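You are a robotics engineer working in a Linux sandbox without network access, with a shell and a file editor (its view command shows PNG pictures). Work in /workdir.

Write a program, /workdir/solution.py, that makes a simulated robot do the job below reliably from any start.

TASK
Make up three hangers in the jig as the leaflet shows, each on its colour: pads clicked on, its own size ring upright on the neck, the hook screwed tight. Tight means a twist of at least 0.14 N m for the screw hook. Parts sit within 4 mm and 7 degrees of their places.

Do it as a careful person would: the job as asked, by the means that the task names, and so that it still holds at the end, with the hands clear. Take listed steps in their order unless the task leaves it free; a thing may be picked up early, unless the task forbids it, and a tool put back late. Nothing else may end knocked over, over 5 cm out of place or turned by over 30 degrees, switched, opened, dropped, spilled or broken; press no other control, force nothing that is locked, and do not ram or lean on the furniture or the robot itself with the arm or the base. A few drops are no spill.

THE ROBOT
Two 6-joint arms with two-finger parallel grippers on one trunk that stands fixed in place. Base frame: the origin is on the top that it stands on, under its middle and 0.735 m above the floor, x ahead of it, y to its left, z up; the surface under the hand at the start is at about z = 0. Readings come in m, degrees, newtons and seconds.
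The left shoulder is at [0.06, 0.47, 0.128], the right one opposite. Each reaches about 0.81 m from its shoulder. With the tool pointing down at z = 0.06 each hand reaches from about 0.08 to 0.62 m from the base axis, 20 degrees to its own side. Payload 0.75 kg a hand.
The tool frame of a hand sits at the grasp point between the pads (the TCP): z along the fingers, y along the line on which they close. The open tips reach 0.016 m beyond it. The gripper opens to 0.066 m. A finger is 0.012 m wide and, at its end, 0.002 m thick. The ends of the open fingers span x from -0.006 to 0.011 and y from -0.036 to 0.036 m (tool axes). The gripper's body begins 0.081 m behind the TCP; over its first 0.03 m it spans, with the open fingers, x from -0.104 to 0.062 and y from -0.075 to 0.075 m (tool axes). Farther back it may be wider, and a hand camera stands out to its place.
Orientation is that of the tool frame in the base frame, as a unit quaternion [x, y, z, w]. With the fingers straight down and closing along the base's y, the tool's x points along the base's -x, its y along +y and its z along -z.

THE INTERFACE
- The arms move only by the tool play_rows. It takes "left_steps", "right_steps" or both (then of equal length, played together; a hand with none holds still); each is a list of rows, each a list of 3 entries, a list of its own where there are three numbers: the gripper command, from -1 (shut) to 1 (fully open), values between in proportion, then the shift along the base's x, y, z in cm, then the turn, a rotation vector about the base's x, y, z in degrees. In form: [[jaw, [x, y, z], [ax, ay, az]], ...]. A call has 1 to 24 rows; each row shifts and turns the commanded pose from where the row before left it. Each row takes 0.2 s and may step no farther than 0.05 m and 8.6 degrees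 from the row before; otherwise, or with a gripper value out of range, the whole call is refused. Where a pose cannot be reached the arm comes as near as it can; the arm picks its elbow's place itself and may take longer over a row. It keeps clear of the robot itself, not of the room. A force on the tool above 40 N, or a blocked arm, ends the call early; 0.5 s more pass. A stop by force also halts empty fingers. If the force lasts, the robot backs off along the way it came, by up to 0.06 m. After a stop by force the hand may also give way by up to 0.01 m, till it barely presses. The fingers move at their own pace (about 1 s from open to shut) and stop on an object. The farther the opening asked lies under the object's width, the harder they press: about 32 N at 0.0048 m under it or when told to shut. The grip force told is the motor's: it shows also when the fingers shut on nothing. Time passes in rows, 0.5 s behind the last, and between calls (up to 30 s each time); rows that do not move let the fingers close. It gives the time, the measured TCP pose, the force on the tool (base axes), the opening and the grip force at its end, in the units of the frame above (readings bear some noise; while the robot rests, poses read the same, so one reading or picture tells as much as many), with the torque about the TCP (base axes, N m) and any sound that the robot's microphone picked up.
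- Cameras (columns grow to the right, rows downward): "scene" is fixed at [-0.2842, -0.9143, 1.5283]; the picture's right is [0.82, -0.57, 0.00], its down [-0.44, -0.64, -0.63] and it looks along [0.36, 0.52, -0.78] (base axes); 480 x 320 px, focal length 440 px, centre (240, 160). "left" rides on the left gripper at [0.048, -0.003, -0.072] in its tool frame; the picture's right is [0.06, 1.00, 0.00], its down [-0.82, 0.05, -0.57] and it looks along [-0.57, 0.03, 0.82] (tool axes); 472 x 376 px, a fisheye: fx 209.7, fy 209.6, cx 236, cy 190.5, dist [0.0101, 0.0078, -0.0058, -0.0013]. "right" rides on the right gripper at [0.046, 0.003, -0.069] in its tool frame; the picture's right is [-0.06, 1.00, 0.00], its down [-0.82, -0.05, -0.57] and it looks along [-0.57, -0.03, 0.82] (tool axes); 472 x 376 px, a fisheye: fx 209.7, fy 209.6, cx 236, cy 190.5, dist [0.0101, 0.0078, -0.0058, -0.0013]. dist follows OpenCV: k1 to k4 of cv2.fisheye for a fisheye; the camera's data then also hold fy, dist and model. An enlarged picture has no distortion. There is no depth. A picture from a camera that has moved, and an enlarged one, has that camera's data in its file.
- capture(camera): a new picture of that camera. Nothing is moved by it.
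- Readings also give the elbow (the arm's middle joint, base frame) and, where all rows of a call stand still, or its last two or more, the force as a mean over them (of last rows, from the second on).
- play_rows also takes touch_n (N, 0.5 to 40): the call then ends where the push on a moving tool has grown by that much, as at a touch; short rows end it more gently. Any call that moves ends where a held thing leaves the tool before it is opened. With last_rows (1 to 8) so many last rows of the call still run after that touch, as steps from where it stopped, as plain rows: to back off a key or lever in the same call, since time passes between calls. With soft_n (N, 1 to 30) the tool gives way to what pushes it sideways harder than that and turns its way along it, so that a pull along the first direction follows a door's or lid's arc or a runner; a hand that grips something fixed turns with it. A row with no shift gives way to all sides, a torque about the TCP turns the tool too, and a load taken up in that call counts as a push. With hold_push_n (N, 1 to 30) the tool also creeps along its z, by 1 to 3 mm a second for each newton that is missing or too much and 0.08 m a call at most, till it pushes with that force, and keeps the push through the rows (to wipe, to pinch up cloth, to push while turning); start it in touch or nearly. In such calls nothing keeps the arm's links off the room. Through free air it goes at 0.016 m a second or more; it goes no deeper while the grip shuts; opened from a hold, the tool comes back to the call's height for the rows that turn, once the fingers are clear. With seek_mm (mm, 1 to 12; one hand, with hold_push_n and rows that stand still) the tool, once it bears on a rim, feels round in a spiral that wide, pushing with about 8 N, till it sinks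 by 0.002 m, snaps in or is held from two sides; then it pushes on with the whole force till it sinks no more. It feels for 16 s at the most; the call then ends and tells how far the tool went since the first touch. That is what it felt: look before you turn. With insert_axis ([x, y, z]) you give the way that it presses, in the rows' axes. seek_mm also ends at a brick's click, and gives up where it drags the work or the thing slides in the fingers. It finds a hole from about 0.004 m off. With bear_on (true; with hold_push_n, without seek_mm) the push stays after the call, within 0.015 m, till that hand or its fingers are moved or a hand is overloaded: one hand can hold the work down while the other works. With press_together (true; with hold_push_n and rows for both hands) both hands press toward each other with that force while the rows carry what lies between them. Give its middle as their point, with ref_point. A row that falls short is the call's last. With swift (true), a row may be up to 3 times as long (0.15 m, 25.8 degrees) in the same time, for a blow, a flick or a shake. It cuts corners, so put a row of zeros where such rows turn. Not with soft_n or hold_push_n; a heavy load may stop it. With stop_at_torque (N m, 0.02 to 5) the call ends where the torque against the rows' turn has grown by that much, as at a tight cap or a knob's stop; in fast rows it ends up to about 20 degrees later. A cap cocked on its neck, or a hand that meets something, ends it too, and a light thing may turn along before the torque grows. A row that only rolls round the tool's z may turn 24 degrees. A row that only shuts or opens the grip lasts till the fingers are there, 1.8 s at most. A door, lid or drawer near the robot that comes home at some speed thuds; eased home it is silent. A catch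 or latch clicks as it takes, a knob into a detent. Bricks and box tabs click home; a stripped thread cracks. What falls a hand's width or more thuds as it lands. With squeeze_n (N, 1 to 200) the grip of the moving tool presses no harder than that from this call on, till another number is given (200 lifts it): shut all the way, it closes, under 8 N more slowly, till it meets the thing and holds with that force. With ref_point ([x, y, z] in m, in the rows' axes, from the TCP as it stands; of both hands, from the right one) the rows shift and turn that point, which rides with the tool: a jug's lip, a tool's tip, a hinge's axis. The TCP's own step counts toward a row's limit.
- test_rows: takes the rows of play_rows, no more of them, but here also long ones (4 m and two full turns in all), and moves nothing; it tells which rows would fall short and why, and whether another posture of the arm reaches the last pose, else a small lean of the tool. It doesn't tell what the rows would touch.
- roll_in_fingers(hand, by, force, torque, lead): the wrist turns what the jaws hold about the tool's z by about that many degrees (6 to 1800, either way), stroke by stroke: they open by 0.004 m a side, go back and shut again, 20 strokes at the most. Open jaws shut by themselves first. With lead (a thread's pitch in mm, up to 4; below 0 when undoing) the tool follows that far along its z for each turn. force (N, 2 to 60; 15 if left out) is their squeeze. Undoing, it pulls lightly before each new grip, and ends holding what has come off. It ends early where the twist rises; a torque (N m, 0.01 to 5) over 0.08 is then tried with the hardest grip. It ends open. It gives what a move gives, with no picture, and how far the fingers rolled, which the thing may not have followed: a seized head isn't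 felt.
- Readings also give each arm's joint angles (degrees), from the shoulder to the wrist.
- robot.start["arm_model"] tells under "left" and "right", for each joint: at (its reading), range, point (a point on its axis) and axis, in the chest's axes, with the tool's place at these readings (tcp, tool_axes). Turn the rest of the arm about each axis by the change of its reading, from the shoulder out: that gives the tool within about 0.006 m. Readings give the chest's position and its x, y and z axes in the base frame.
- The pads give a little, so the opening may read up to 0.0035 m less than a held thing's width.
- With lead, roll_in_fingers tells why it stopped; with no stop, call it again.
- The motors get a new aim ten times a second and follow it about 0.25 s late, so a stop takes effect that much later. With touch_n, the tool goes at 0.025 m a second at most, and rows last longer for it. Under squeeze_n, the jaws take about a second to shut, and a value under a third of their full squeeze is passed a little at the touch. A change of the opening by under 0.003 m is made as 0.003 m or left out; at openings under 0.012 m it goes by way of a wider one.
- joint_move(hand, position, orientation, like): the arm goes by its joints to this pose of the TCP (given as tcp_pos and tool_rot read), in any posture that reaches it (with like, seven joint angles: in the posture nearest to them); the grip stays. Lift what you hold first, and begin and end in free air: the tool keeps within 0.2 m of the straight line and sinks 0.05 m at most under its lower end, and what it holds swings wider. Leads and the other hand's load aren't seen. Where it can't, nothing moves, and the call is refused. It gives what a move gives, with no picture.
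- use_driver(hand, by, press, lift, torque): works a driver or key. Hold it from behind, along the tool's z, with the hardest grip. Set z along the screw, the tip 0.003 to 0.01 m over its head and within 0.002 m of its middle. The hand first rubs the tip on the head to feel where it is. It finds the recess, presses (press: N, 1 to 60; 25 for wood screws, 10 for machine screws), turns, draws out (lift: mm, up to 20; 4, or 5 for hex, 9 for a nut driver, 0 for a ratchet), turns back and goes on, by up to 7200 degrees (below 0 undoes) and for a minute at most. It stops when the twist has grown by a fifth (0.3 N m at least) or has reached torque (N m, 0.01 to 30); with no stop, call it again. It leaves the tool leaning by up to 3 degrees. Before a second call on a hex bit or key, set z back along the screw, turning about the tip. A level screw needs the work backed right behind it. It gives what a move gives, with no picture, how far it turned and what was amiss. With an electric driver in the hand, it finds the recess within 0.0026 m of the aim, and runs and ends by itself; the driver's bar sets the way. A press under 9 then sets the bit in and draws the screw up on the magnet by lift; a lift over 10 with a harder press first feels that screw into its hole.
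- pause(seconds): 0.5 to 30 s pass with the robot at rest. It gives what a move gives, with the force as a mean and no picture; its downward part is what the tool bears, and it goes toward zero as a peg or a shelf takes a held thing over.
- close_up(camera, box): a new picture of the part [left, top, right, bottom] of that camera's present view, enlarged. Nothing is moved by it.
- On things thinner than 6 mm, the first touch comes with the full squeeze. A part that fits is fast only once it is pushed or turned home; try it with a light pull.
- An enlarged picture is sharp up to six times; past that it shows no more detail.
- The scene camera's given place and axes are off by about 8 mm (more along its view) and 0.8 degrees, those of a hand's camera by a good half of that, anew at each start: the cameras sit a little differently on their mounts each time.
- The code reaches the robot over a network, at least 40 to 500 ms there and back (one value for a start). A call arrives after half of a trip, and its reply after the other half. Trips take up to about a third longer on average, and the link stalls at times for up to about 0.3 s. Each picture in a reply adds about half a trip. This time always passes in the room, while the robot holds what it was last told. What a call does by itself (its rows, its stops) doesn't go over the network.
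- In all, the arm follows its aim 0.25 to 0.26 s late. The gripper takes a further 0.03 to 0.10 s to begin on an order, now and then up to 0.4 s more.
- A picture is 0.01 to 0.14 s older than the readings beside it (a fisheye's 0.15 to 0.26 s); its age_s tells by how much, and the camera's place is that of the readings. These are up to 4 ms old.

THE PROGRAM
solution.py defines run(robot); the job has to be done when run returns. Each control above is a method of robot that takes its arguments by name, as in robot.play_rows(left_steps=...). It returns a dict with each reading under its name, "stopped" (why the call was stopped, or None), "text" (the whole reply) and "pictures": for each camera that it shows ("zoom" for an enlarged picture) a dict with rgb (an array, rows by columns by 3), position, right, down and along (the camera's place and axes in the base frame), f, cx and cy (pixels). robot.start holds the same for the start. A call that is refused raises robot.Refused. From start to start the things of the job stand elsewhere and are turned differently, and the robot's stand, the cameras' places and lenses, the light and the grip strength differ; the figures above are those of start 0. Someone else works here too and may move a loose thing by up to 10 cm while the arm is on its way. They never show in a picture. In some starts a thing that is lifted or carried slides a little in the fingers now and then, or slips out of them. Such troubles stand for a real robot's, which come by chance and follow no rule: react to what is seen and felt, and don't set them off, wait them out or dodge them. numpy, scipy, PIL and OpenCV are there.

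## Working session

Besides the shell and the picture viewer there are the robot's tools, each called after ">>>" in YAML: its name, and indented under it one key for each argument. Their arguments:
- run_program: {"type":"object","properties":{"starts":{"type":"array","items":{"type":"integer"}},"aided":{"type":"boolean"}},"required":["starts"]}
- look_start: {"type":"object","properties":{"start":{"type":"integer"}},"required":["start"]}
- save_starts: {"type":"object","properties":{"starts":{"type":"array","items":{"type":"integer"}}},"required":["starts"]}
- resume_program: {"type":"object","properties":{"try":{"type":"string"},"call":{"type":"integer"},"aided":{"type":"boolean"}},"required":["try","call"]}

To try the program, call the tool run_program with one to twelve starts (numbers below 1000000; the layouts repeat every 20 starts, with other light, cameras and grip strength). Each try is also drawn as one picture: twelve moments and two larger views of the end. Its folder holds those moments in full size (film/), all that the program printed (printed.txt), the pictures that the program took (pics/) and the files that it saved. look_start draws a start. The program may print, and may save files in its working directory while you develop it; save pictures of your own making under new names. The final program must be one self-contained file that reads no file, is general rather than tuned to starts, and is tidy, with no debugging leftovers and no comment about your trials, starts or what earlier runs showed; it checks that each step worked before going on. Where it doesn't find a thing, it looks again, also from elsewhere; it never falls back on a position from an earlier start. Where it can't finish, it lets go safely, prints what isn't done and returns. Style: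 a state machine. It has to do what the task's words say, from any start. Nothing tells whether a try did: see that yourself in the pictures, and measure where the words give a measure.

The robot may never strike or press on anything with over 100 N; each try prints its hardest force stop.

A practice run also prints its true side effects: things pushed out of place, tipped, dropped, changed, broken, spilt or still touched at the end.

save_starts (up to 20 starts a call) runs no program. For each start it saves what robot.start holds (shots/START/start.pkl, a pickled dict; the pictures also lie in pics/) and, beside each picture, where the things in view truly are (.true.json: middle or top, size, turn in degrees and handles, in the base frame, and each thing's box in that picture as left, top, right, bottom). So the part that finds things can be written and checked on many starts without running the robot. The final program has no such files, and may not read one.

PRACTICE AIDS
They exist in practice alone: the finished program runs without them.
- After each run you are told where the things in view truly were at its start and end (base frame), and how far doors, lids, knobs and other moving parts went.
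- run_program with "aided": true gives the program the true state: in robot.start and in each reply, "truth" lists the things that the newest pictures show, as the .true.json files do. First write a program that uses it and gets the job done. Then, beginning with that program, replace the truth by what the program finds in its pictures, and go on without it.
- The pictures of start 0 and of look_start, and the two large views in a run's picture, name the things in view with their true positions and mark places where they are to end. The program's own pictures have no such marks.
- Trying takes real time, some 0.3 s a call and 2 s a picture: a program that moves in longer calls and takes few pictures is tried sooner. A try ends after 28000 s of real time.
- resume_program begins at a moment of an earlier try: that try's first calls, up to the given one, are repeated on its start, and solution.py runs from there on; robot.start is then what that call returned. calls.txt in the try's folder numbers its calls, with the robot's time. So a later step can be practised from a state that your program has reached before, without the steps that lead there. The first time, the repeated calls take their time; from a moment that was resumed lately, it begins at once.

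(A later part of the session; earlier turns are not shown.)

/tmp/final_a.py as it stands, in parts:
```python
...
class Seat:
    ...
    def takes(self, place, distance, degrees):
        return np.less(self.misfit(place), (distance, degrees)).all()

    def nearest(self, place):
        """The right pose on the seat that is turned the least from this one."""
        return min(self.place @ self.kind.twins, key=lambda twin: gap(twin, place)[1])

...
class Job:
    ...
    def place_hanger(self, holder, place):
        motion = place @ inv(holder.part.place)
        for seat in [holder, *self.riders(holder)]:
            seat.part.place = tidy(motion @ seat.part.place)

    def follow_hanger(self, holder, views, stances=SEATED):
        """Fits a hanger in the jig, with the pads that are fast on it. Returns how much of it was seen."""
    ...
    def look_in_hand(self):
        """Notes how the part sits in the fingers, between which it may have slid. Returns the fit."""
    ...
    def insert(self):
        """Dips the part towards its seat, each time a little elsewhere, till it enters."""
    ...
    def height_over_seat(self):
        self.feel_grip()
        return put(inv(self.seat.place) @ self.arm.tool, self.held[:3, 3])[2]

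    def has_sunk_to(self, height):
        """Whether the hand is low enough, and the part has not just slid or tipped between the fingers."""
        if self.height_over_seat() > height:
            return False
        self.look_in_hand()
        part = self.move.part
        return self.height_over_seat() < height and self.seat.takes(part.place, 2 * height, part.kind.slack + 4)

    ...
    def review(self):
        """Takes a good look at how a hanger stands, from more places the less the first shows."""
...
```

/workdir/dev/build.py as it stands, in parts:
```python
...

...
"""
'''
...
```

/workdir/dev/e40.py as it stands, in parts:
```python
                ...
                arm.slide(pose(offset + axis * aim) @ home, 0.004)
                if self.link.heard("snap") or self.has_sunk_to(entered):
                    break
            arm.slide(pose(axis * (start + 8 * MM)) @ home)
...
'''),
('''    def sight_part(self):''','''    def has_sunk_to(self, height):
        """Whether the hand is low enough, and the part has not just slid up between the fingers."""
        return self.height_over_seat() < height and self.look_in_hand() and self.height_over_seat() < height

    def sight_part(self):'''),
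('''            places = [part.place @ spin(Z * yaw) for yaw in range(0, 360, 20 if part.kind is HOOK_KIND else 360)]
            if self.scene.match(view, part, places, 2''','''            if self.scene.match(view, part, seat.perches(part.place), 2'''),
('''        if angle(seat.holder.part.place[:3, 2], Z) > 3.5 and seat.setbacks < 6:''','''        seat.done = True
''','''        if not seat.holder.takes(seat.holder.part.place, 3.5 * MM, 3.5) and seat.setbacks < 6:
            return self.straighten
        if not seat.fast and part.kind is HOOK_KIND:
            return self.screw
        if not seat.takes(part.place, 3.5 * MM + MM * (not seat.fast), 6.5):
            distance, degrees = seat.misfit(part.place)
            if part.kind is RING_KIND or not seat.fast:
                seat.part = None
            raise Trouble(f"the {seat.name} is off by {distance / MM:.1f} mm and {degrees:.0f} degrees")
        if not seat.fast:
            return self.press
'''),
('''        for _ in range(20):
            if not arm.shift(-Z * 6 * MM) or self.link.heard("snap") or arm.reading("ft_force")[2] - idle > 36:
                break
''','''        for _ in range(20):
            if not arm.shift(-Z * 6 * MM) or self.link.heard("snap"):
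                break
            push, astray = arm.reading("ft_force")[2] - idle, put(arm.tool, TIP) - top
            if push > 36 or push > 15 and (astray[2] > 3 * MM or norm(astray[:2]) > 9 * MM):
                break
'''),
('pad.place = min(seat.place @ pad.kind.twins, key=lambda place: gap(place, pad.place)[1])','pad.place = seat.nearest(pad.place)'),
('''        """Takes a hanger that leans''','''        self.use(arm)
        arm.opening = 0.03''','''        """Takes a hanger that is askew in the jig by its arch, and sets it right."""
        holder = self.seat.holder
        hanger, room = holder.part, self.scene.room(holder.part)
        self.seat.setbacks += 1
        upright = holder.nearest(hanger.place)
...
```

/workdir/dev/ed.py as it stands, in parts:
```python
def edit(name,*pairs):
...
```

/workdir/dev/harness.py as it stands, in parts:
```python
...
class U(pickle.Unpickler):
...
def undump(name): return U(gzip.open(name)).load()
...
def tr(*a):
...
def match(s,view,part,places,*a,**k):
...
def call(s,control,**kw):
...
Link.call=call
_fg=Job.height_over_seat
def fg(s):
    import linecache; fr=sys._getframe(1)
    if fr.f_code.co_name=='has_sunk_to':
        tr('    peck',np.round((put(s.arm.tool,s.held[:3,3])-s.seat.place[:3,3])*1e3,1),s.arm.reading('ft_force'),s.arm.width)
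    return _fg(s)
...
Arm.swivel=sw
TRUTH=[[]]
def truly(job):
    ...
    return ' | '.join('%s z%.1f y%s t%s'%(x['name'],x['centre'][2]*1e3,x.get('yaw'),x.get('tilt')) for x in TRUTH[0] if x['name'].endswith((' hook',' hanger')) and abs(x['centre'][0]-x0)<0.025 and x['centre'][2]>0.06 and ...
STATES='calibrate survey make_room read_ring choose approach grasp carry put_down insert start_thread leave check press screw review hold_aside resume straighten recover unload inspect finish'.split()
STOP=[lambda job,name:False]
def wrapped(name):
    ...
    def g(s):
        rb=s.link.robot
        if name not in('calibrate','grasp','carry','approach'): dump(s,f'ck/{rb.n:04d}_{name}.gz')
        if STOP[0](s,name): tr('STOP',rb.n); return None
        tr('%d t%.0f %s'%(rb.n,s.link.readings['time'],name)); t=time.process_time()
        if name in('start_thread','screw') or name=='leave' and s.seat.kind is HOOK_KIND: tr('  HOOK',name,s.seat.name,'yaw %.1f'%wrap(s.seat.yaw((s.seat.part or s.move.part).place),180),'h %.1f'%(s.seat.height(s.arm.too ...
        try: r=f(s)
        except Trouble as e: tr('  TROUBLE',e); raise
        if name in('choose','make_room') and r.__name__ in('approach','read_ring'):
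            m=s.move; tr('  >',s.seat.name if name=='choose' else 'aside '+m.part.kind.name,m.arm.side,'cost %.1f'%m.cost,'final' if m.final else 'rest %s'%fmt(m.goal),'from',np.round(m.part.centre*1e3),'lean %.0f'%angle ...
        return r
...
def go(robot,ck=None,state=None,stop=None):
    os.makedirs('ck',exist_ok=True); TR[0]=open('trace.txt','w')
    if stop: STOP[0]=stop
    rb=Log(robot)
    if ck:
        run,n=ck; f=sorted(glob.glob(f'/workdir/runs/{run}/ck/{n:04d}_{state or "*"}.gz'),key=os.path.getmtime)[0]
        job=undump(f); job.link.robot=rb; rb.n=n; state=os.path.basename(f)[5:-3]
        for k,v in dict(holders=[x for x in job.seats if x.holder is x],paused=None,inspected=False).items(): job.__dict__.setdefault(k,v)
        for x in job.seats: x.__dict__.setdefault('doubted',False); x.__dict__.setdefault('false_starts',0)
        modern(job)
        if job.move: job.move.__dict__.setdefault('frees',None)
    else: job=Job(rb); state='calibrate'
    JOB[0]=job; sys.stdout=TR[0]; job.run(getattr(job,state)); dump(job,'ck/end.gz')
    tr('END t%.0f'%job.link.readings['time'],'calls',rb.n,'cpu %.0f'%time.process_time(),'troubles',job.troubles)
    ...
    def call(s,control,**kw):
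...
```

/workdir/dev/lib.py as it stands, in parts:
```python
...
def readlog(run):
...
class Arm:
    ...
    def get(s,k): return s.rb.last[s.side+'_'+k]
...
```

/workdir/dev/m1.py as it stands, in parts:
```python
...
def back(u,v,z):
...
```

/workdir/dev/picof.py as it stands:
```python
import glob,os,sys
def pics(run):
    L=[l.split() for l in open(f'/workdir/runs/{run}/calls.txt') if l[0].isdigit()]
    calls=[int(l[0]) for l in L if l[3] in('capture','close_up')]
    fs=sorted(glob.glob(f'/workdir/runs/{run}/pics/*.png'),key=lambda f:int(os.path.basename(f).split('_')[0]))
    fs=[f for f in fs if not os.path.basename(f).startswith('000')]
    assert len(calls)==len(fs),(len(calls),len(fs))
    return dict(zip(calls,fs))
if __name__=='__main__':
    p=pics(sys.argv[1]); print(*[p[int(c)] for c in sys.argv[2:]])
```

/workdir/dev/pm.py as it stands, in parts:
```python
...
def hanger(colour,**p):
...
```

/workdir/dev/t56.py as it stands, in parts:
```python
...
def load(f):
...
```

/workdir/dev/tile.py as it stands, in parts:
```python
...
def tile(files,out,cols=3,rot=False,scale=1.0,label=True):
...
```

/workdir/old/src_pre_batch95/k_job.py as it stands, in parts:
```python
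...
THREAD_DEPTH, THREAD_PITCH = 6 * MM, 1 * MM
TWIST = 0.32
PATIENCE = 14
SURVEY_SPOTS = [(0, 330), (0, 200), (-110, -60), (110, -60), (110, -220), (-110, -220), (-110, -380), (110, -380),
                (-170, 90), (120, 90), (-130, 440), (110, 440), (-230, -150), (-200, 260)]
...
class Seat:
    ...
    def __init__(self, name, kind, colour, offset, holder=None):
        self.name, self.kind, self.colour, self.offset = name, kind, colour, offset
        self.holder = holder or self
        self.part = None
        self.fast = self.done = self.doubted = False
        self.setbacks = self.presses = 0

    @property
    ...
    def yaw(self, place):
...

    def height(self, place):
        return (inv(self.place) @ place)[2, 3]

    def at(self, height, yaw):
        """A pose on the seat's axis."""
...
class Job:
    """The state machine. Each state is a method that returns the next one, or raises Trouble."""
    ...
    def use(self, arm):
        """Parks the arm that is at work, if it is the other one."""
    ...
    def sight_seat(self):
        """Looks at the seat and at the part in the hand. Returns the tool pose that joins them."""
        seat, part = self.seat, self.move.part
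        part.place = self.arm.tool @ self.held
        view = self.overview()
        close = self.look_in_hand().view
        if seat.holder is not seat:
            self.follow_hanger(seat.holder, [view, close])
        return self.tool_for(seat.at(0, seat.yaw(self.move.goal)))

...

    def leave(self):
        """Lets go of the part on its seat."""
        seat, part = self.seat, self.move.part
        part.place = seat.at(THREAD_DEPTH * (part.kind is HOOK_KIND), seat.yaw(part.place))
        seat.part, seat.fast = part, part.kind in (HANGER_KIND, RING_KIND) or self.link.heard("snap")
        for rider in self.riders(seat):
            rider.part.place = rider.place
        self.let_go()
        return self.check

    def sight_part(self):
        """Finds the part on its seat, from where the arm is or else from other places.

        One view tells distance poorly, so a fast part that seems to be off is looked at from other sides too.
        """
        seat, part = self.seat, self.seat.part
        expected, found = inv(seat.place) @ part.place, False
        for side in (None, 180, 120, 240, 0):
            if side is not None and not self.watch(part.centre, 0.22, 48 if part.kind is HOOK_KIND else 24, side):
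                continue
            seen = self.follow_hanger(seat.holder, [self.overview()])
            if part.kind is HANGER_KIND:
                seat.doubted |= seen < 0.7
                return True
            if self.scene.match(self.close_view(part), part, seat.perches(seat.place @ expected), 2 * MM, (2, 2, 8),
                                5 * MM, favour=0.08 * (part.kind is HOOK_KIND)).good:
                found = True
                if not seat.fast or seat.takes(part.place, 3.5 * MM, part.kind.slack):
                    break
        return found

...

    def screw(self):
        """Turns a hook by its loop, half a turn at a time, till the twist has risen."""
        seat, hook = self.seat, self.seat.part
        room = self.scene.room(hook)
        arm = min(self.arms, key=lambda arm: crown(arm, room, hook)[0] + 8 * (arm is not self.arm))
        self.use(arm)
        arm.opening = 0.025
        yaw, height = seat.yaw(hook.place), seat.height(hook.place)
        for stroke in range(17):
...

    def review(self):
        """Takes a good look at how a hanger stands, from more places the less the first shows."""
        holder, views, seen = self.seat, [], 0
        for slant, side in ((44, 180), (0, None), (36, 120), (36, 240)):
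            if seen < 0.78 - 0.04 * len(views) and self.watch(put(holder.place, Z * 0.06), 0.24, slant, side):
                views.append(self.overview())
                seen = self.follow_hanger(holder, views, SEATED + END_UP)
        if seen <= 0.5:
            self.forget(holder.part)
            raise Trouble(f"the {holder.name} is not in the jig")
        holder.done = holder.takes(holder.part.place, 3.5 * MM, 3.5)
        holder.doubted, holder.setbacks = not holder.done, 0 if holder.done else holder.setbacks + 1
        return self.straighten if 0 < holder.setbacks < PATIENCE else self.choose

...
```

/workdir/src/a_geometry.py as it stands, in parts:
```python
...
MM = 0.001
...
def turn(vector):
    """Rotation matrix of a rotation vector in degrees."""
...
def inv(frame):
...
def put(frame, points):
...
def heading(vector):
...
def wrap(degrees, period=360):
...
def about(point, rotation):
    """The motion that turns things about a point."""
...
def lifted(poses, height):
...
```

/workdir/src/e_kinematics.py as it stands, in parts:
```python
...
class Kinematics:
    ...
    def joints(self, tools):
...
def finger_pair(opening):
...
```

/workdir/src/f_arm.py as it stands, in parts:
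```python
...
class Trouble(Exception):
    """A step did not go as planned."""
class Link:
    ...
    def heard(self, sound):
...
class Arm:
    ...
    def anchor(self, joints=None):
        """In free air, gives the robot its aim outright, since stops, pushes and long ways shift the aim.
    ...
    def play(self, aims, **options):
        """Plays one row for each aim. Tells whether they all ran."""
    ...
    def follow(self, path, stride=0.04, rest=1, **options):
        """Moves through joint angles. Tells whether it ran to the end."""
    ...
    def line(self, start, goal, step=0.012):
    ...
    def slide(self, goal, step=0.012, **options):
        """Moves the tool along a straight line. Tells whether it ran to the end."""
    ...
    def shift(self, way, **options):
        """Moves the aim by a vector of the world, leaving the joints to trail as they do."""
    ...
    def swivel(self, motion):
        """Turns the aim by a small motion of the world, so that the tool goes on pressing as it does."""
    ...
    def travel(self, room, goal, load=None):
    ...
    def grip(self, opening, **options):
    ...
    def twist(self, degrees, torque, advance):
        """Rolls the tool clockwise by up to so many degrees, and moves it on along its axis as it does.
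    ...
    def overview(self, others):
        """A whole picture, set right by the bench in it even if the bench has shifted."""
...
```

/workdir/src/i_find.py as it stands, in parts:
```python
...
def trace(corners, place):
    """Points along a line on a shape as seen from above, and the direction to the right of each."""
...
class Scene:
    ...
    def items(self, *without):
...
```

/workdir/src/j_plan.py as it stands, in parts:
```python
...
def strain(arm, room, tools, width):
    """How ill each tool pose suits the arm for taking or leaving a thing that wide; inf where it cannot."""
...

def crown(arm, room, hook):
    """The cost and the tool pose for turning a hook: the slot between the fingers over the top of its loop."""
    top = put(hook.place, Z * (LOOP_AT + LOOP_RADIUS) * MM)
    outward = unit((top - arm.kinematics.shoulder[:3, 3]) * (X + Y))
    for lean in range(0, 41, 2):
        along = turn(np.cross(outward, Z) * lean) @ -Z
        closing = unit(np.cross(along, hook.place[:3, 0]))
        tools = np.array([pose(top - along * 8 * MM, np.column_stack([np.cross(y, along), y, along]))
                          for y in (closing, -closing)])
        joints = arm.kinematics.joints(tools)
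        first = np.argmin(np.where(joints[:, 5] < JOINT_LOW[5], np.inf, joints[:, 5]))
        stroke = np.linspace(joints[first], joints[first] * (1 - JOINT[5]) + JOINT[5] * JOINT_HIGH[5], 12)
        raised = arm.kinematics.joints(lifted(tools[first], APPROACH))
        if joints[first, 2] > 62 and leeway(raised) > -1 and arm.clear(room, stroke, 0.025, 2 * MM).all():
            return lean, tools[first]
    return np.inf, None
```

View /workdir/view/t.png

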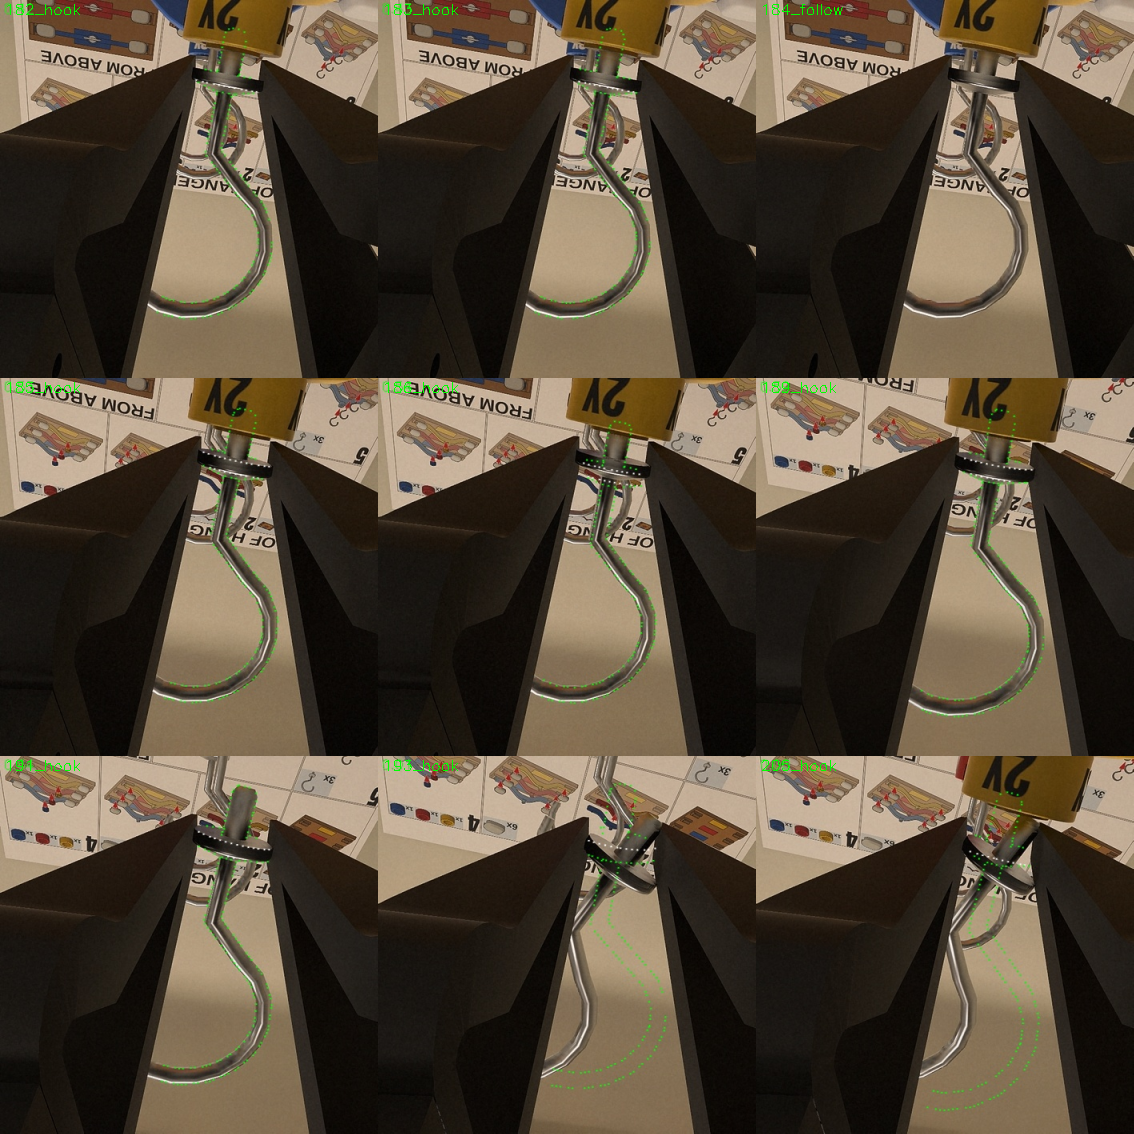

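```bash
cd /workdir; sed -n '/^88[5-9] /p;/^89[0-4] /p' runs/095_start122/calls.txt; ls runs/095_start122/ck | tail -32 | head -12; cat dev/lib.py | head -40; cat dev/catch.sh; grep -n "NECK_TOP\|RING_TOP\|COLLAR_TOP\|STUB" src/d_parts.py | head
```

```text
885 1551.0 s play_rows
886 1552.1 s joint_move
887 1552.5 s capture
888 1553.1 s close_up
889 1555.0 s play_rows
890 1557.3 s play_rows
891 1558.7 s play_rows
892 1559.8 s joint_move
893 1560.2 s capture
894 1560.7 s close_up
0886_insert.gz
0945_start_thread.gz
0947_leave.gz
0949_check.gz
0978_recover.gz
0979_survey.gz
1291_choose.gz
1291_review.gz
1296_choose.gz
1296_survey.gz
1510_choose.gz
1510_make_room.gz
"""Development helpers: logging robot wrapper and simple motion."""
import pickle, os, math, time
import numpy as np
from scipy.spatial.transform import Rotation as Rot
DOWN=np.array([[-1.,0,0],[0,1,0],[0,0,-1]])
def Rz(d): return Rot.from_euler('z',d,degrees=True).as_matrix()
def Ry(d): return Rot.from_euler('y',d,degrees=True).as_matrix()
def Rx(d): return Rot.from_euler('x',d,degrees=True).as_matrix()
def rv(R): return Rot.from_matrix(R).as_rotvec(degrees=True)
def ex(v): return Rot.from_rotvec(v,degrees=True).as_matrix()
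def tool(yaw=0,pitch=0,roll=0):
    """pitch>0 leans the fingers away from the camera side (forward at yaw 0)."""
    return Rz(yaw)@Ry(-pitch)@Rx(roll)@DOWN
class Log:
    def __init__(s,robot):
        s.robot=robot; s.start=robot.start; s.Refused=robot.Refused; s.n=0; s.last=dict(robot.start)
        s.f=open('log.pkl','wb'); s.tag=''
        pickle.dump(('start',{},robot.start,'',time.time()),s.f)
    def __getattr__(s,name):
        def call(**kw):
            r=getattr(s.robot,name)(**kw); s.n+=1
            if 'time' in r: s.last=r
            pickle.dump((name,kw,r,s.tag,time.time()),s.f); s.f.flush()
            return r
        return call
def readlog(run):
    import glob
    p=glob.glob(f'/workdir/runs/{run:03d}_*/log.pkl')[0] if isinstance(run,int) else f'/workdir/runs/{run[0]:03d}_start{run[1]}/log.pkl' if isinstance(run,tuple) else run
    out=[]
    with open(p,'rb') as f:
        while True:
            try: out.append(pickle.load(f))
            except (EOFError,pickle.UnpicklingError): break
    return out
class Arm:
    def __init__(s,rb,side):
        s.rb=rb; s.side=side; s.p,s.R=s.meas(); s.jaw=1.0
    def meas(s):
        r=s.rb.last
        return np.array(r[s.side+'_tcp_pos']),Rot.from_quat(r[s.side+'_tool_rot']).as_matrix()
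#!/bin/bash
# catch.sh RUN_START CALL X : stub that inserts and screws one hook from an insert checkpoint
cat > /workdir/solution.py <<F
import sys; sys.path.insert(0,'/workdir/dev')
from harness import *
def run(robot):
    spy(robot,lambda x:x['name'].endswith((' hook',' hanger')) and abs(x['centre'][0]-$3)<0.02 and x['centre'][2]>0.06 and abs(x['centre'][1])<.2,$2+${4:-30})
    go(robot,ck=('$1',$2),state='insert',stop=lambda job,name:name not in ('insert','start_thread','leave','check','screw'))
F
8:NECK_TOP, COLLAR_TOP, PEG_AT, PEG_TOP, ARM_TOP = 88.2, 72.3, 114.0, 33.0, 26.0
10:RING_RADIUS, RING_TOP = 13.5, 14.6
11:STUB, LOOP_AT, LOOP_RADIUS, WIRE = 12.0, 50.0, 21.0, 2.1
27:    hanger.lathe([(11.04, 68.2), (11.04, COLLAR_TOP)], ANY, spacing=0.7)
28:    hanger.lathe([(7.46, COLLAR_TOP - 1), (7.46, NECK_TOP)], ANY, spacing=0.7)
29:    hanger.mark(circle(3.38, NECK_TOP, 16), DARK, 0.7)
65:    profile = [(8.1, 0), (RING_RADIUS, 0), (RING_RADIUS, RING_TOP), (8.1, RING_TOP)]
93:    hook.lathe([(2, -STUB), (3, 1.5 - STUB), (3, 0.5)], METAL, sides=16, crease=179, spacing=0.7)
```

```bash
cd /workdir; python3 - <<'E'
import sys; sys.path.insert(0,'dev')
from lib import *
L=readlog((95,122))
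for n in (889,890,891):
    name,kw,r,_,_=L[n]
    print(n,name,[ [round(x[0],2),np.round(x[1],3).tolist(),np.round(x[2],2).tolist()] for x in kw['left_steps']])
    print('   ',r['left_tcp_pos'],r['left_ft_force'],r['time'], r['text'][:0])
for n in (887,893):
    t=L[n][2]['truth']; t=t['things'] if isinstance(t,dict) else t
    print(n,[(x['name'],x['centre'],x.get('yaw'),x.get('tilt')) for x in t if x['name'] in('yellow hanger','screw hook','yellow size ring') and x['centre'][0]<0.32])
E
cat > solution.py <<'E'
import sys,pickle; sys.path.insert(0,'/workdir/dev')
from lib import *
def run(robot):
    L=readlog((95,122)); rows=L[891][1]['left_steps']
    def show(tag,r):
        t=robot.capture(camera='left')['truth']; t=t['things'] if isinstance(t,dict) else t
        print(tag,r['left_tcp_pos'],r['left_ft_force'],[(x['name'],x['centre'],x.get('yaw'),x.get('tilt')) for x in t if x['name'] in('yellow hanger','screw hook') and x['centre'][0]<0.32])
    show('start',robot.start)
    show('pause',robot.pause(seconds=0.5))
    for row in rows: show('row',robot.play_rows(left_steps=[row]))
E
```

```text
889 play_rows [[-0.61, [0.009, 0.104, -1.62], [-2.6, -2.14, 0.84]], [-0.61, [0.0, 0.0, 0.0], [0.0, 0.0, 0.0]]]
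    [0.281, 0.0865, 0.1577] [-0.4, 0.6, 2.5] 1555.0 
890 play_rows [[-0.61, [-0.094, -0.016, -0.431], [-0.4, 0.44, -0.01]], [-0.61, [0.007, -0.0, -0.368], [0.08, -0.08, -0.03]], [-0.61, [0.007, -0.0, -0.368], [0.08, -0.08, -0.03]], [-0.61, [0.007, -0.0, -0.368], [0.08, -0.08, -0.03]], [-0.61, [0.007, -0.0, -0.368], [0.08, -0.08, -0.03]], [-0.61, [0.007, -0.0, -0.369], [0.08, -0.08, -0.03]], [-0.61, [0.0, 0.0, 0.0], [0.0, 0.0, 0.0]]]
    [0.2827, 0.0855, 0.1428] [0.3, 0.4, 8.5] 1557.3 
891 play_rows [[-0.61, [0.089, -0.156, 3.227], [-1.86, -0.63, 0.2]], [-0.61, [-0.063, 0.096, 1.184], [0.28, 0.32, 0.22]], [-0.61, [0.0, 0.0, 0.0], [0.0, 0.0, 0.0]]]
    [0.2799, 0.0867, 0.1633] [0.6, -0.6, -5.6] 1558.7 
887 [('yellow hanger', [0.292, 0.09, 0.075], -90.0, 0), ('yellow size ring', [0.291, 0.09, 0.111], 4.0, 0), ('screw hook', [0.291, 0.088, 0.184], 88.0, 4)]
893 [('yellow hanger', [0.288, 0.092, 0.099], -90.0, 1), ('yellow size ring', [0.288, 0.091, 0.135], -21.0, 1), ('screw hook', [0.289, 0.091, 0.18], 88.0, 1)]
```

>>> resume_program:
  try: "095_start122"
  call: 890
  aided: true

```text
start 122: the program ran to its end; ended at 1565 s after 9 calls; force stops 0; side effects: hanger yellow hook is still touched; picture: runs/096_start122/film.png
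truly, at the start (base frame, m): yellow hanger middle [0.37, 0.367, 0.055], turned 0.0 degrees; yellow size ring middle [0.267, -0.168, 0.019], turned -102.0 degrees; red hanger middle [0.364, 0.46, 0.055], turned -177.0 degrees; red size ring middle [0.194, -0.227, 0.013], turned 153.0 degrees; blue hanger middle [0.37, 0.305, 0.055], turned 0.0 degrees; blue size ring middle [0.363, -0.121, 0.019], turned 115.0 degrees; screw hook middle [0.496, -0.225, 0.018], turned -93.0 degrees; shoulder pad middle [0.308, -0.296, 0.022], turned 175.0 degrees; shoulder pad middle [0.522, 0.089, 0.022], turned -103.0 degrees; screw hook middle [0.421, -0.267, 0.018], turned -179.0 degrees; shoulder pad middle [0.196, -0.054, 0.019], turned -149.0 degrees; shoulder pad middle [0.299, -0.109, 0.022], turned 51.0 degrees; screw hook middle [0.478, -0.331, 0.012], turned -155.0 degrees; shoulder pad middle [0.216, -0.285, 0.022], turned 107.0 degrees; shoulder pad middle [0.196, -0.164, 0.017], turned 80.0 degrees; hanger jig middle [0.37, 0.09, 0.027], turned -90.0 degrees
truly, at the end (base frame, m): yellow hanger middle [0.291, 0.091, 0.101], turned -90.0 degrees; yellow size ring middle [0.29, 0.09, 0.137], turned -20.0 degrees; red hanger middle [0.371, 0.09, 0.075], turned -90.0 degrees; red size ring middle [0.371, 0.089, 0.111], turned 49.0 degrees; blue hanger middle [0.451, 0.09, 0.075], turned 90.0 degrees; blue size ring middle [0.452, 0.089, 0.111], turned 69.0 degrees; screw hook middle [0.29, 0.09, 0.182], turned 88.0 degrees; shoulder pad middle [0.451, -0.024, 0.059], turned 90.0 degrees; shoulder pad middle [0.452, 0.204, 0.059], turned 90.0 degrees; screw hook middle [0.451, 0.09, 0.15], turned 90.0 degrees; shoulder pad middle [0.372, 0.204, 0.059], turned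 -90.0 degrees; shoulder pad middle [0.371, -0.024, 0.059], turned 90.0 degrees; screw hook middle [0.371, 0.09, 0.15], turned 89.0 degrees; shoulder pad middle [0.291, -0.023, 0.084], turned 90.0 degrees; shoulder pad middle [0.29, 0.205, 0.086], turned 90.0 degrees; hanger jig middle [0.371, 0.09, 0.027], turned -90.0 degrees
start [0.2825, 0.0853, 0.1428] [-0.7, 0.1, 9.6] [('yellow hanger', [0.292, 0.09, 0.075], -90.0, 0), ('screw hook', [0.293, 0.089, 0.157], 88.0, 4)]
pause [0.2816, 0.0862, 0.1375] [0.1, 0.4, 5.1] [('yellow hanger', [0.291, 0.09, 0.075], -90.0, 0), ('screw hook', [0.292, 0.09, 0.156], 88.0, 0)]
row [0.2806, 0.086, 0.1518] [0.5, -2.2, -5.1] [('yellow hanger', [0.291, 0.09, 0.09], -90.0, 0), ('screw hook', [0.29, 0.09, 0.171], 88.0, 0)]
row [0.2806, 0.0865, 0.1629] [0.0, -1.5, -4.4] [('yellow hanger', [0.291, 0.091, 0.101], -90.0, 1), ('screw hook', [0.29, 0.09, 0.181], 88.0, 1)]
row [0.2803, 0.0865, 0.1635] [0.4, -0.8, -4.8] [('yellow hanger', [0.291, 0.091, 0.101], -90.0, 1), ('screw hook', [0.29, 0.09, 0.182], 88.0, 1)]
```

```bash
cd /workdir; d=runs/095_start129; n=$(grep -n "is not in the jig" $d/trace.txt | head -1 | cut -d: -f1); sed -n "$n,\$p" $d/trace.txt | grep -v "hook NO" | cut -c1-130 | head -40; python3 - <<'E'
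import sys; sys.path.insert(0,'/workdir/dev')
from picof import pics
from tile import tile
p=pics('095_start129')
fs=[f for c,f in p.items() if c>1559 and 'zoom' not in f][:9]
print([c for c,f in p.items() if f in fs])
tile(fs,'/workdir/view/t.png',3)
E
```

```text
  TROUBLE the yellow hanger is not in the jig
review: the yellow hanger is not in the jig
1558 t2328 recover
1559 t2330 survey
    v294 hanger ok 0.68/111 at [-103.1    8.4   53.5] tilt 78 moved 28.8/78
1865 t2751 choose
  > red hanger right cost 5.5 final from [ 1. -1. 64.] lean 30 cpu 0
1865 t2751 approach
    v296 hanger ok 0.80/74 at [-1.4 -2.5 64.4] tilt 4 moved 3.6/4
1872 t2764 grasp
    v297 hanger ok 0.72/104 at [ 0.9 -2.9 92.3] tilt 5 moved 2.2/1
    v298 hanger ok 0.78/103 at [ 0.8 -3.7 93.1] tilt 6 moved 2.7/3
1878 t2771 hold_aside
1882 t2781 choose
1882 t2781 make_room
  > aside hanger left cost 4.7 rest [-189.2   90.     5.8] [ 65 -65 -72] from [-103.    8.   54.] lean 4 cpu 0
1882 t2781 approach
    v299 hanger NO 0.25/191 at [-99.7   5.1  53.8] tilt 81 moved 4.9/4
    v300 hanger NO 0.34/199 at [-94.2   5.3  40.9] tilt 83 moved 27.9/6
1886 t2787 survey
    v301 hook ok 0.42/306 at [ -6.4 -12.4  40.1] tilt 93 moved 5.0/8
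    v302 hanger ok 0.78/106 at [-87.2   9.2  44.1] tilt 91 moved 17.6/175
1903 t2807 choose
1903 t2807 make_room
  > aside hook left cost 0.5 rest [-222.   -23.7   13.2] [  0 137 117] from [ -6. -12.  40.] lean 9 cpu 1
1903 t2807 approach
    v303 hook ok 0.67/269 at [ -6.4 -12.7  41.1] tilt 94 moved 1.6/3
1909 t2819 grasp
    v305 hook ok 0.67/235 at [-13.8 -18.7  84.1] tilt 68 moved 0.8/28
1915 t2827 carry
1918 t2834 put_down
1923 t2841 choose
1923 t2841 make_room
1923 t2841 choose
1923 t2841 resume
1926 t2847 carry
1930 t2856 insert
    v308 hanger ok 0.83/98 at [ 3.  -1.1 92.2] tilt 4 moved 2.5/3
    peck [ 4.8  3.8 10.7] [3.6, 1.7, 14.4] 0.0115
    v309 hanger ok 0.77/99 at [-0.6 -0.7 82.3] tilt 1 moved 0.3/0
[1567, 1574, 1585, 1592, 1598, 1604, 1610, 1616, 1622]
```

View /workdir/view/t.png

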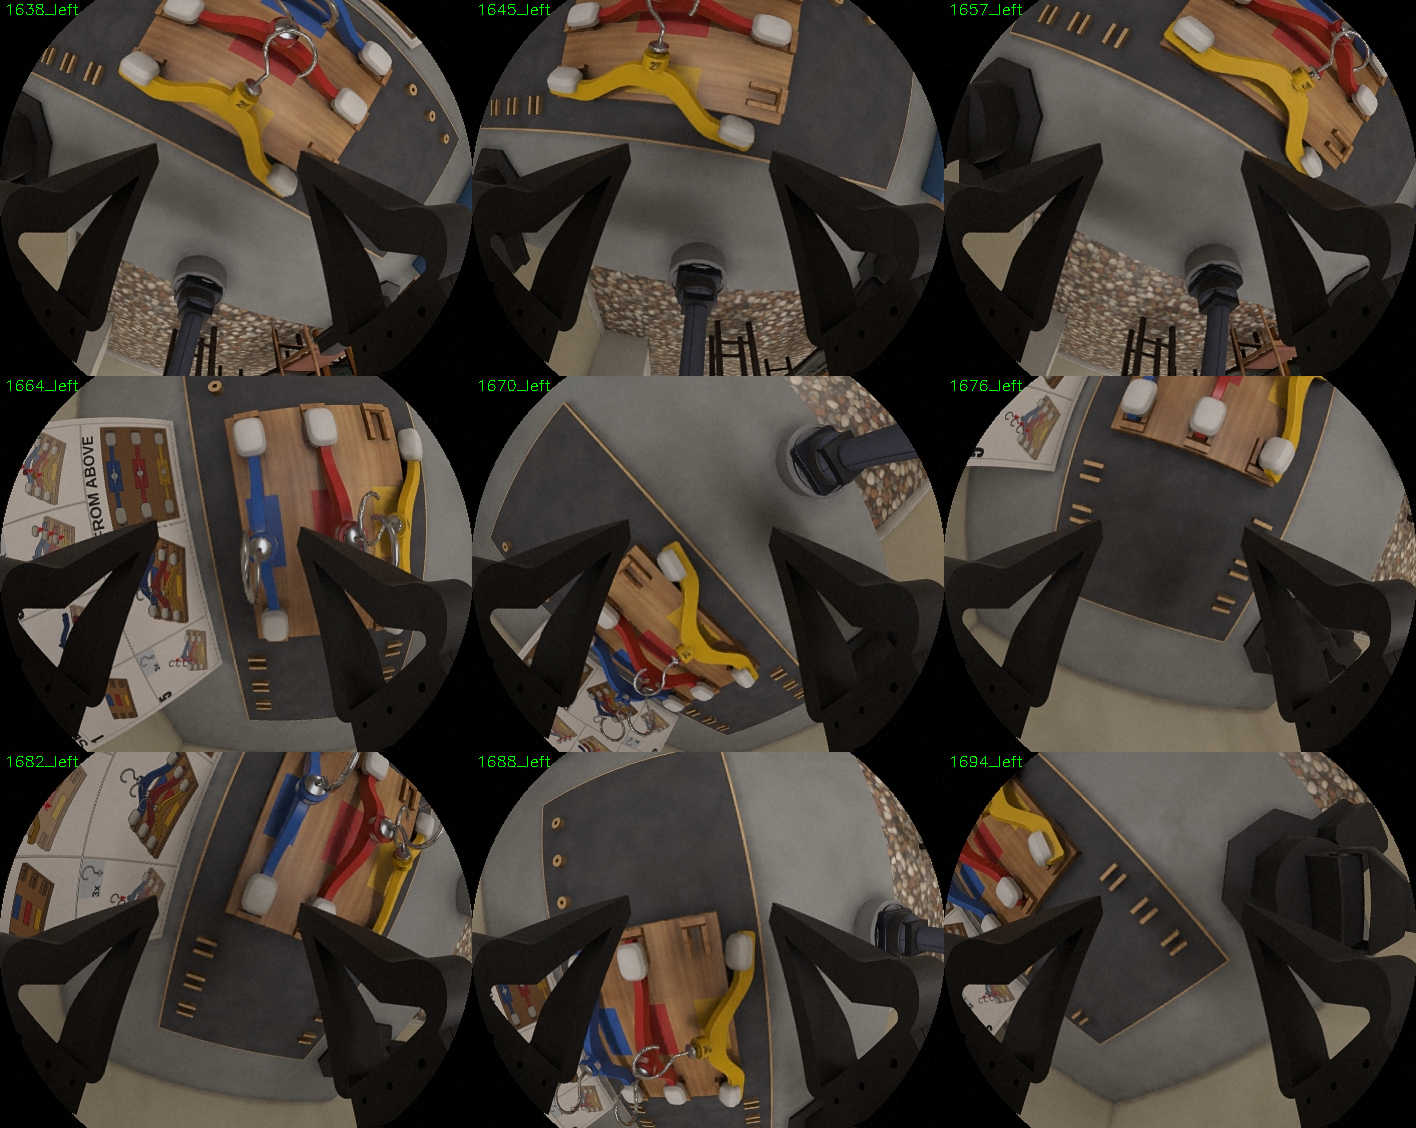

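```bash
cd /workdir/dev; cat > yaws.py <<'E'
import sys,glob,re
from harness import *
from lib import readlog
for d in sorted(sum((glob.glob(f'/workdir/runs/{b}_start*') for b in sys.argv[1:]),[])):
    job=undump(d+'/ck/end.gz')
    T={}
    with open(d+'/log.pkl','rb') as f:
        while True:
            try: r=pickle.load(f)[2]
            except EOFError: break
            t=r.get('truth') or []; t=t['things'] if isinstance(t,dict) else t
            for x in t:
                if x['name']=='screw hook' and abs(x['centre'][2]-.15)<.002: T[round((x['centre'][0]-.371)/.08)]=x['yaw']
    print(d[-12:],[(round(wrap(s.yaw(s.part.place),180),1),wrap(T.get(round(s.holder.offset[0,3]/.08),np.nan)-90,180)) for s in job.seats if s.kind is HOOK_KIND and s.part and s.done],flush=True)
E
time python3 yaws.py 095 2>&1 | sed 's/np.float64//g'; grep -n "def wrap" -A4 ../src/a_geometry.py; grep -n "JOINT_LOW\b.*=" ../src/*.py
```

```text
095_start110 [(0.5, 1.0), (-1.6, -1.0), (-13.9, 0.0)]
095_start116 [(-0.2, 0.0), (-1.2, -1.0), (-9.4, -2.0)]
095_start122 [(2.3, 2.0), (-1.1, -1.0), (-0.6, 0.0)]
095_start128 [(2.6, 4.0), (-1.6, -1.0), (-4.3, -3.0)]
095_start129 [(-0.7, -1.0), (-1.0, 0.0)]
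095_start131 [(-52.5, -52.0), (-0.8, -2.0), (-1.2, -1.0)]
095_start133 [(-1.1, -2.0), (-0.2, 0.0), (0.3, 0.0)]
095_start134 [(-1.9, 0.0), (-0.8, -1.0), (-3.0, -2.0)]
095_start135 [(-0.4, 0.0), (-2.9, -1.0), (2.1, 2.0)]
095_start136 [(-0.3, 0.0), (-1.1, 0.0), (-17.3, -2.0)]
095_start137 [(-4.6, -4.0), (-58.4, -58.0), (-1.3, -1.0)]
095_start138 [(-0.2, 0.0), (-0.4, 0.0), (-2.7, -2.0)]
74:def wrap(degrees, period=360):
75-    return (degrees + period / 2) % period - period / 2
76-
77-
78-def gap(a, b):
../src/e_kinematics.py:10:JOINT_LOW = np.array([-120, -70, 27, -140, 12, -169])
real	0m2.608s
user	0m1.323s
sys	0m1.354s
```

```bash
cd /workdir/dev; grep -n "JOINT_HIGH\b.*=" ../src/e_kinematics.py; cat > yaws2.py <<'E'
import sys,glob,re
from harness import *
for d in sorted(sum((glob.glob(f'/workdir/runs/{b}_start*') for b in sys.argv[1:]),[])):
    T={}
    with open(d+'/log.pkl','rb') as f:
        while True:
            try: r=pickle.load(f)[2]
            except EOFError: break
            t=r.get('truth') or []; t=t['things'] if isinstance(t,dict) else t
            for x in t:
                if x['name']=='screw hook' and abs(x['centre'][2]-.15)<.002: T[round((x['centre'][0]-.371)/.08)]=x['yaw']
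    L=open(d+'/trace.txt').read().splitlines(); out=[]
    for i,l in enumerate(L):
        if l.startswith('    twist') and 'True' in l:
            n=int(L[i+1].split()[0]); job=undump(d+f'/ck/{n:04d}_choose.gz'); s=job.seat; k=round(s.holder.offset[0,3]/.08)
            out.append('%d %s %.0f w%s'%(k,job.arm.side[0],wrap(s.yaw(s.part.place)-T.get(k,np.nan)+90,180),l.split()[-1]))
    print(d[-12:],out,flush=True)
E
python3 yaws2.py 095; cat ed.py
```

```text
11:JOINT_HIGH = np.array([120, 66, 150, 140, 121, 169])
095_start110 ['1 l -11 w0.0061', '0 l 0 w0.0037', '-1 l -11 w0.0068']
095_start116 ['1 r -5 w0.0059', '0 r -6 w0.0048', '-1 r -2 w0.0042']
095_start122 ['1 l -1 w0.0048', '0 l -2 w0.0044', '-1 l -5 w0.0048']
095_start128 ['1 l -3 w0.0055', '0 l -14 w0.0076', '-1 l -19 w0.0085']
095_start129 ['1 l -2 w0.0032', '0 l -8 w0.0063']
095_start131 ['1 l -13 w0.0071', '0 l -0 w0.004', '-1 l -0 w0.004']
095_start133 ['1 l -7 w0.0049', '0 l -1 w0.0028', '-1 l -12 w0.0071']
095_start134 ['1 r -5 w0.0037', '0 r -1 w0.0035', '-1 r -13 w0.0071']
095_start135 ['1 r -12 w0.0058', '0 r -13 w0.0075', '-1 r -17 w0.0081']
095_start136 ['1 r -11 w0.0059', '0 r -12 w0.0063', '-1 r -15 w0.0077']
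095_start137 ['1 l -13 w0.0074', '0 l -2 w0.0043', '-1 l -11 w0.007']
095_start138 ['1 r -2 w0.0038', '0 r -10 w0.0061', '-1 r -10 w0.0064']
def edit(name,*pairs):
    p='/workdir/src/'+name+'.py'; s=open(p).read()
    for pair in pairs:
        if len(pair)==2:
            a,b=pair; assert s.count(a)==1,(name,s.count(a),a[:70]); s=s.replace(a,b)
        else:
            a,z,b=pair; assert s.count(a)==1,(name,s.count(a),a[:70]); i=s.index(a); j=s.index(z,i+1); s=s[:i]+b+s[j:]
    open(p,'w').write(s)
```

```bash
cd /workdir/dev; cat > e96.py <<'E'
from ed import edit
edit('j_plan',
('''def crown(arm, room, hook):
    """The cost and the tool pose for turning a hook: the slot between the fingers over the top of its loop."""
''','''def crown(arm, room, hook, way):
    """The cost and the tool pose for turning a hook: the slot between the fingers over the top of its loop.

    way is 1 for turning it clockwise, -1 for back.
    """
'''),
('''        first = np.argmin(np.where(joints[:, 5] < JOINT_LOW[5], np.inf, joints[:, 5]))
        stroke = np.linspace(joints[first], joints[first] * (1 - JOINT[5]) + JOINT[5] * JOINT_HIGH[5], 12)
''','''        first = np.argmin(np.where(np.abs(joints[:, 5]) > JOINT_HIGH[5], np.inf, way * joints[:, 5]))
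        stroke = np.linspace(joints[first], joints[first] * (1 - JOINT[5]) + way * JOINT[5] * JOINT_HIGH[5], 12)
'''))
edit('k_job',
('''        self.setbacks = self.presses = 0
''','''        self.setbacks = self.presses = self.unscrewings = 0
'''),
('''    def height(self, place):
''','''    def out_of_line(self, place):
        """Whether a hook at that pose fails to lie in the plane of its hanger."""
        return self.kind is HOOK_KIND and abs(wrap(self.yaw(place), 180)) > 6.5

    def height(self, place):
'''),
('''        seat, part = self.seat, self.move.part
        part.place = self.arm.tool @ self.held
        view = self.overview()
        close = self.look_in_hand().view
        if seat.holder is not seat:
            self.follow_hanger(seat.holder, [view, close])
        return''','''        seat, holder, part = self.seat, self.seat.holder, self.move.part
        part.place = self.arm.tool @ self.held
        view = self.overview()
        fit = self.look_in_hand()
        if fit.score < 0.1 and fit.count > 60:
            raise Trouble(f"the {part.kind.name} has turned in the fingers")
        if holder is not seat and self.follow_hanger(holder, [view, fit.view]) <= 0.5:
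            if not holder.takes(holder.part.place, 3.5 * MM, 3.5):
                self.place_hanger(holder, holder.nearest(holder.part.place))
        return'''),
('''                if self.link.heard("snap") or self.has_sunk_to(entered):
''','''                if self.has_sunk_to(entered) or self.link.heard("snap"):
'''),
('''    def has_sunk_to(self, height):''','''    def leave(self):''','''    def has_sunk_to(self, height):
        """Whether the hand is low enough, and the part has not just slid or tipped between the fingers.

        A part may still slip in for as long as it is pressed. A hook that is low enough is never doubted:
        its thread may have caught, and lifting it would lift the hanger.
        """
        part = self.move.part
        if self.height_over_seat() > height:
            self.arm.play([self.arm.neutral])
        if self.height_over_seat() > height or part.kind is HOOK_KIND:
            return self.height_over_seat() <= height
        self.look_in_hand()
        return self.height_over_seat() < height and self.seat.takes(part.place, 2 * height, part.kind.slack + 4)

    def start_thread(self):
        """Turns a hook a little way in under pressure: at the very start of its thread a touch can free it again.

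        A hook gets tight facing as it did when its thread caught. So one that is not down on the thread, as when
        the fingers rest on the ring, is not turned but left to drop there in line with the hanger.
        """
        part, arm = self.move.part, self.arm
        fingers = put(lifted(inv(self.held), THREAD_DEPTH), finger_pair(arm.width)) / MM + Z * NECK_TOP
        clear = (fingers[np.hypot(*fingers.T[:2]) < RING_RADIUS + 1, 2] > COLLAR_TOP + RING_TOP + 0.5).all()
        if clear and arm.shift(-Z * 3 * MM) and self.height_over_seat() < THREAD_DEPTH + MM:
            room = self.scene.room(part)
            for degrees in (FIRST_TURN, 0.7 * FIRST_TURN):
                motion = about(put(arm.tool, self.held[:3, 3]), turn(Z * -degrees))
                if np.isfinite(strain(arm, room, lifted(motion @ arm.tool, 3 * MM), self.move.width)):
                    arm.swivel(motion)
                    break
        if self.height_over_seat() < THREAD_DEPTH / 2:
            raise Trouble("the hook has missed the neck")
        part.place = arm.tool @ self.held
        return self.leave

'''),
('''                if not seat.fast or seat.takes(part.place, 3.5 * MM, part.kind.slack):
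''','''                if not seat.fast or seat.takes(part.place, 3.5 * MM, part.kind.slack) > seat.out_of_line(part.place):
'''),
('''            return self.press
        seat.done = True
''','''            return self.press
        if seat.out_of_line(part.place) and seat.unscrewings < 3:
            return self.unscrew
        seat.done = True
'''),
('''    def screw(self):''','''    def review(self):''','''    def reach_for_hook(self, way):
        """Brings the handier arm over the hook on the seat, for turning it that way."""
        hook = self.seat.part
        room = self.scene.room(hook)
        options = [(*crown(arm, room, hook, way), arm) for arm in self.arms]
        _, tool, arm = min(options, key=lambda option: option[0] + 8 * (option[2] is not self.arm))
        if tool is None:
            raise Trouble("the hook is out of reach")
        self.use(arm)
        arm.opening = 0.025
        arm.travel(self.room(), arm.kinematics.joints(lifted(tool, 0.03)))
        self.follow_hanger(self.seat.holder, [self.overview()])

    def stroke(self, degrees):
        """Sets the fingers over the hook's loop and rolls them, clockwise or back. Returns how far the hook turned.

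        The loop trails the slot between the fingers, the more so as a twist pries them apart.
        """
        seat, hook, arm, way = self.seat, self.seat.part, self.arm, np.sign(degrees)
        yaw, height = seat.yaw(hook.place), seat.height(hook.place)
        tool = crown(arm, self.scene.room(hook), hook, way)[1]
        if tool is None:
            raise Trouble("the hook is out of reach")
        arm.follow([arm.kinematics.joints(lifted(tool, 0.025))])
        arm.slide(tool, 0.006)
        arm.grip(0.005)
        before = arm.joints[5]
        if way > 0:
            seat.fast = arm.twist(min(degrees, JOINT_HIGH[5] - before), TWIST, 8 * MM)
        else:
            arm.follow([arm.joints + JOINT[5] * max(degrees, JOINT_LOW[5] - before)])
        trail = way * (SLOT_PLAY + 3.6 * (arm.width / MM - 3.5) * seat.fast)
        turned = arm.joints[5] - before - trail
        turned -= wrap(heading(inv(seat.place)[:3, :3] @ arm.tool[:3, 1]) + 90 + trail - (yaw - turned), 180)
        hook.place = seat.at(np.clip(height - THREAD_PITCH * turned / 360, 0, THREAD_DEPTH), yaw - turned)
        arm.grip(0.025)
        arm.slide(lifted(arm.tool, 0.025))
        arm.anchor()
        return turned

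    def screw(self):
        """Turns a hook by its loop, half a turn at a time, till the twist has risen."""
        seat, hook = self.seat, self.seat.part
        hook.place = seat.at(seat.height(hook.place), seat.yaw(hook.place))
        self.reach_for_hook(1)
        for _ in range(16):
            self.stroke(188)
            if seat.fast:
                seat.holder.doubted = True
                return self.choose
        raise Trouble("the hook does not get tight")

    def unscrew(self):
        """Turns a hook that got tight out of line back off its thread, and on till it is in line."""
        seat, hook = self.seat, self.seat.part
        hook.place = seat.at(0, seat.yaw(hook.place))
        seat.unscrewings += 1
        self.reach_for_hook(-1)
        seat.fast = False
        left = 360 * THREAD_DEPTH / THREAD_PITCH + 180 + -seat.yaw(hook.place) % 180
        for _ in range(18):
            if left > 3:
                left += self.stroke(-SLOT_PLAY - (left if left < 40 else min(left - 20, 180)))
        return self.check

'''),
('''TWIST = 0.32
''','''TWIST = 0.32
SLOT_PLAY = 5
'''))
s=open('harness.py').read()
s=s.replace("press screw review","press screw unscrew review").replace("if name in('start_thread','screw')","if name in('start_thread','screw','unscrew')").replace("x.__dict__.setdefault('false_starts',0)","x.__dict__.setdefault('unscrewings',0)").replace("if fr.f_code.co_name=='has_sunk_to':","if fr.f_code.co_name=='has_sunk_to' and (s.link.robot.n!=PK[0] or PK[1] is not s.held):\n        PK[:]=s.link.robot.n,s.held").replace("_fg=Job.height_over_seat","PK=[0,0]\n_fg=Job.height_over_seat")
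s=s.replace("TRUTH=[[]]","""_st=Job.stroke
def st(s,d):
    r=_st(s,d)
    if d<0:
        s.arm.link.call('capture',camera='scene') if s.link.readings.get('truth') else 0
        tr('    stroke %.0f turned %.0f yaw %.1f'%(d,r,wrap(s.seat.yaw(s.seat.part.place),180)),truly(s))
    return r
Job.stroke=st
TRUTH=[[]]""")
open('harness.py','w').write(s)
E
python3 e96.py; cd ..; python3 dev/build.py; awk 'length>120' solution.py; grep -n "def about\|def lifted" -A4 src/a_geometry.py | head -20
python3 - <<'E'
import re,glob,collections
# in-hand scores at insert
for f in sorted(glob.glob('/workdir/runs/0[4-9]*_start*/trace.txt')):
    st=''; L=open(f).read().splitlines()
    for i,l in enumerate(L):
        if re.match(r'\d+ t\d+ \w+',l): st=l.split()[2]
        m=re.match(r'    v(\d+) (\w+) NO ([\d.]+)/(\d+)',l)
        if st=='insert' and m and float(m[3])<0.2 and not re.match(r'    v\d+ \w+ (ok|NO)',L[i-1]) and ' ok ' not in L[i+1]: print(f.split('/')[3],l[:40],'|',L[i+1][:40])
E
ls runs/095_start131/ck | tail -12; ls runs/095_start137/ck | grep -A8 1139_
```

```text
88:def about(point, rotation):
89-    """The motion that turns things about a point."""
90-    return pose(point - rotation @ point, rotation)
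91-
92-
93:def lifted(poses, height):
94-    return pose(Z * height) @ poses
95-
96-
97-def backed(tools, distance):
042_start67     v184 hook NO 0.18/237 at [  2.5   0. |     v185 hook NO 0.27/229 at [  4.   -0.
047_start66     v30 hook NO 0.09/192 at [-81.1   0.1 |     v31 hook NO 0.34/205 at [-74.3  -2.5
047_start66     v33 hook NO 0.13/198 at [-79.1  -0.4 |     v34 hook NO 0.24/210 at [-74.3  -2.4
095_start122     v193 hook NO 0.01/222 at [-79.8   0. |     v194 hook NO 0.06/164 at [-88.4  -0.
095_start122     v196 hook NO 0.00/226 at [-78.7   0. |     v197 hook NO 0.04/182 at [-68.6   1.
095_start122     v199 hook NO 0.00/224 at [-80.8   0. |     v200 hook NO 0.02/230 at [-84.9   0.
095_start122     v202 hook NO 0.00/224 at [-79.9   1. |     v203 hook NO 0.05/240 at [-88.2  -0.
095_start122     v205 hook NO 0.00/205 at [-81.1  -0. |     v206 hook NO 0.06/220 at [-82.2   1.
1170_choose.gz
1172_choose.gz
1172_inspect.gz
1172_review.gz
1177_choose.gz
1177_review.gz
1182_choose.gz
1182_review.gz
1187_choose.gz
1187_finish.gz
1187_inspect.gz
end.gz
1139_screw.gz
1237_choose.gz
1237_review.gz
1242_check.gz
1242_choose.gz
1244_choose.gz
1263_put_down.gz
1268_choose.gz
1286_insert.gz
```

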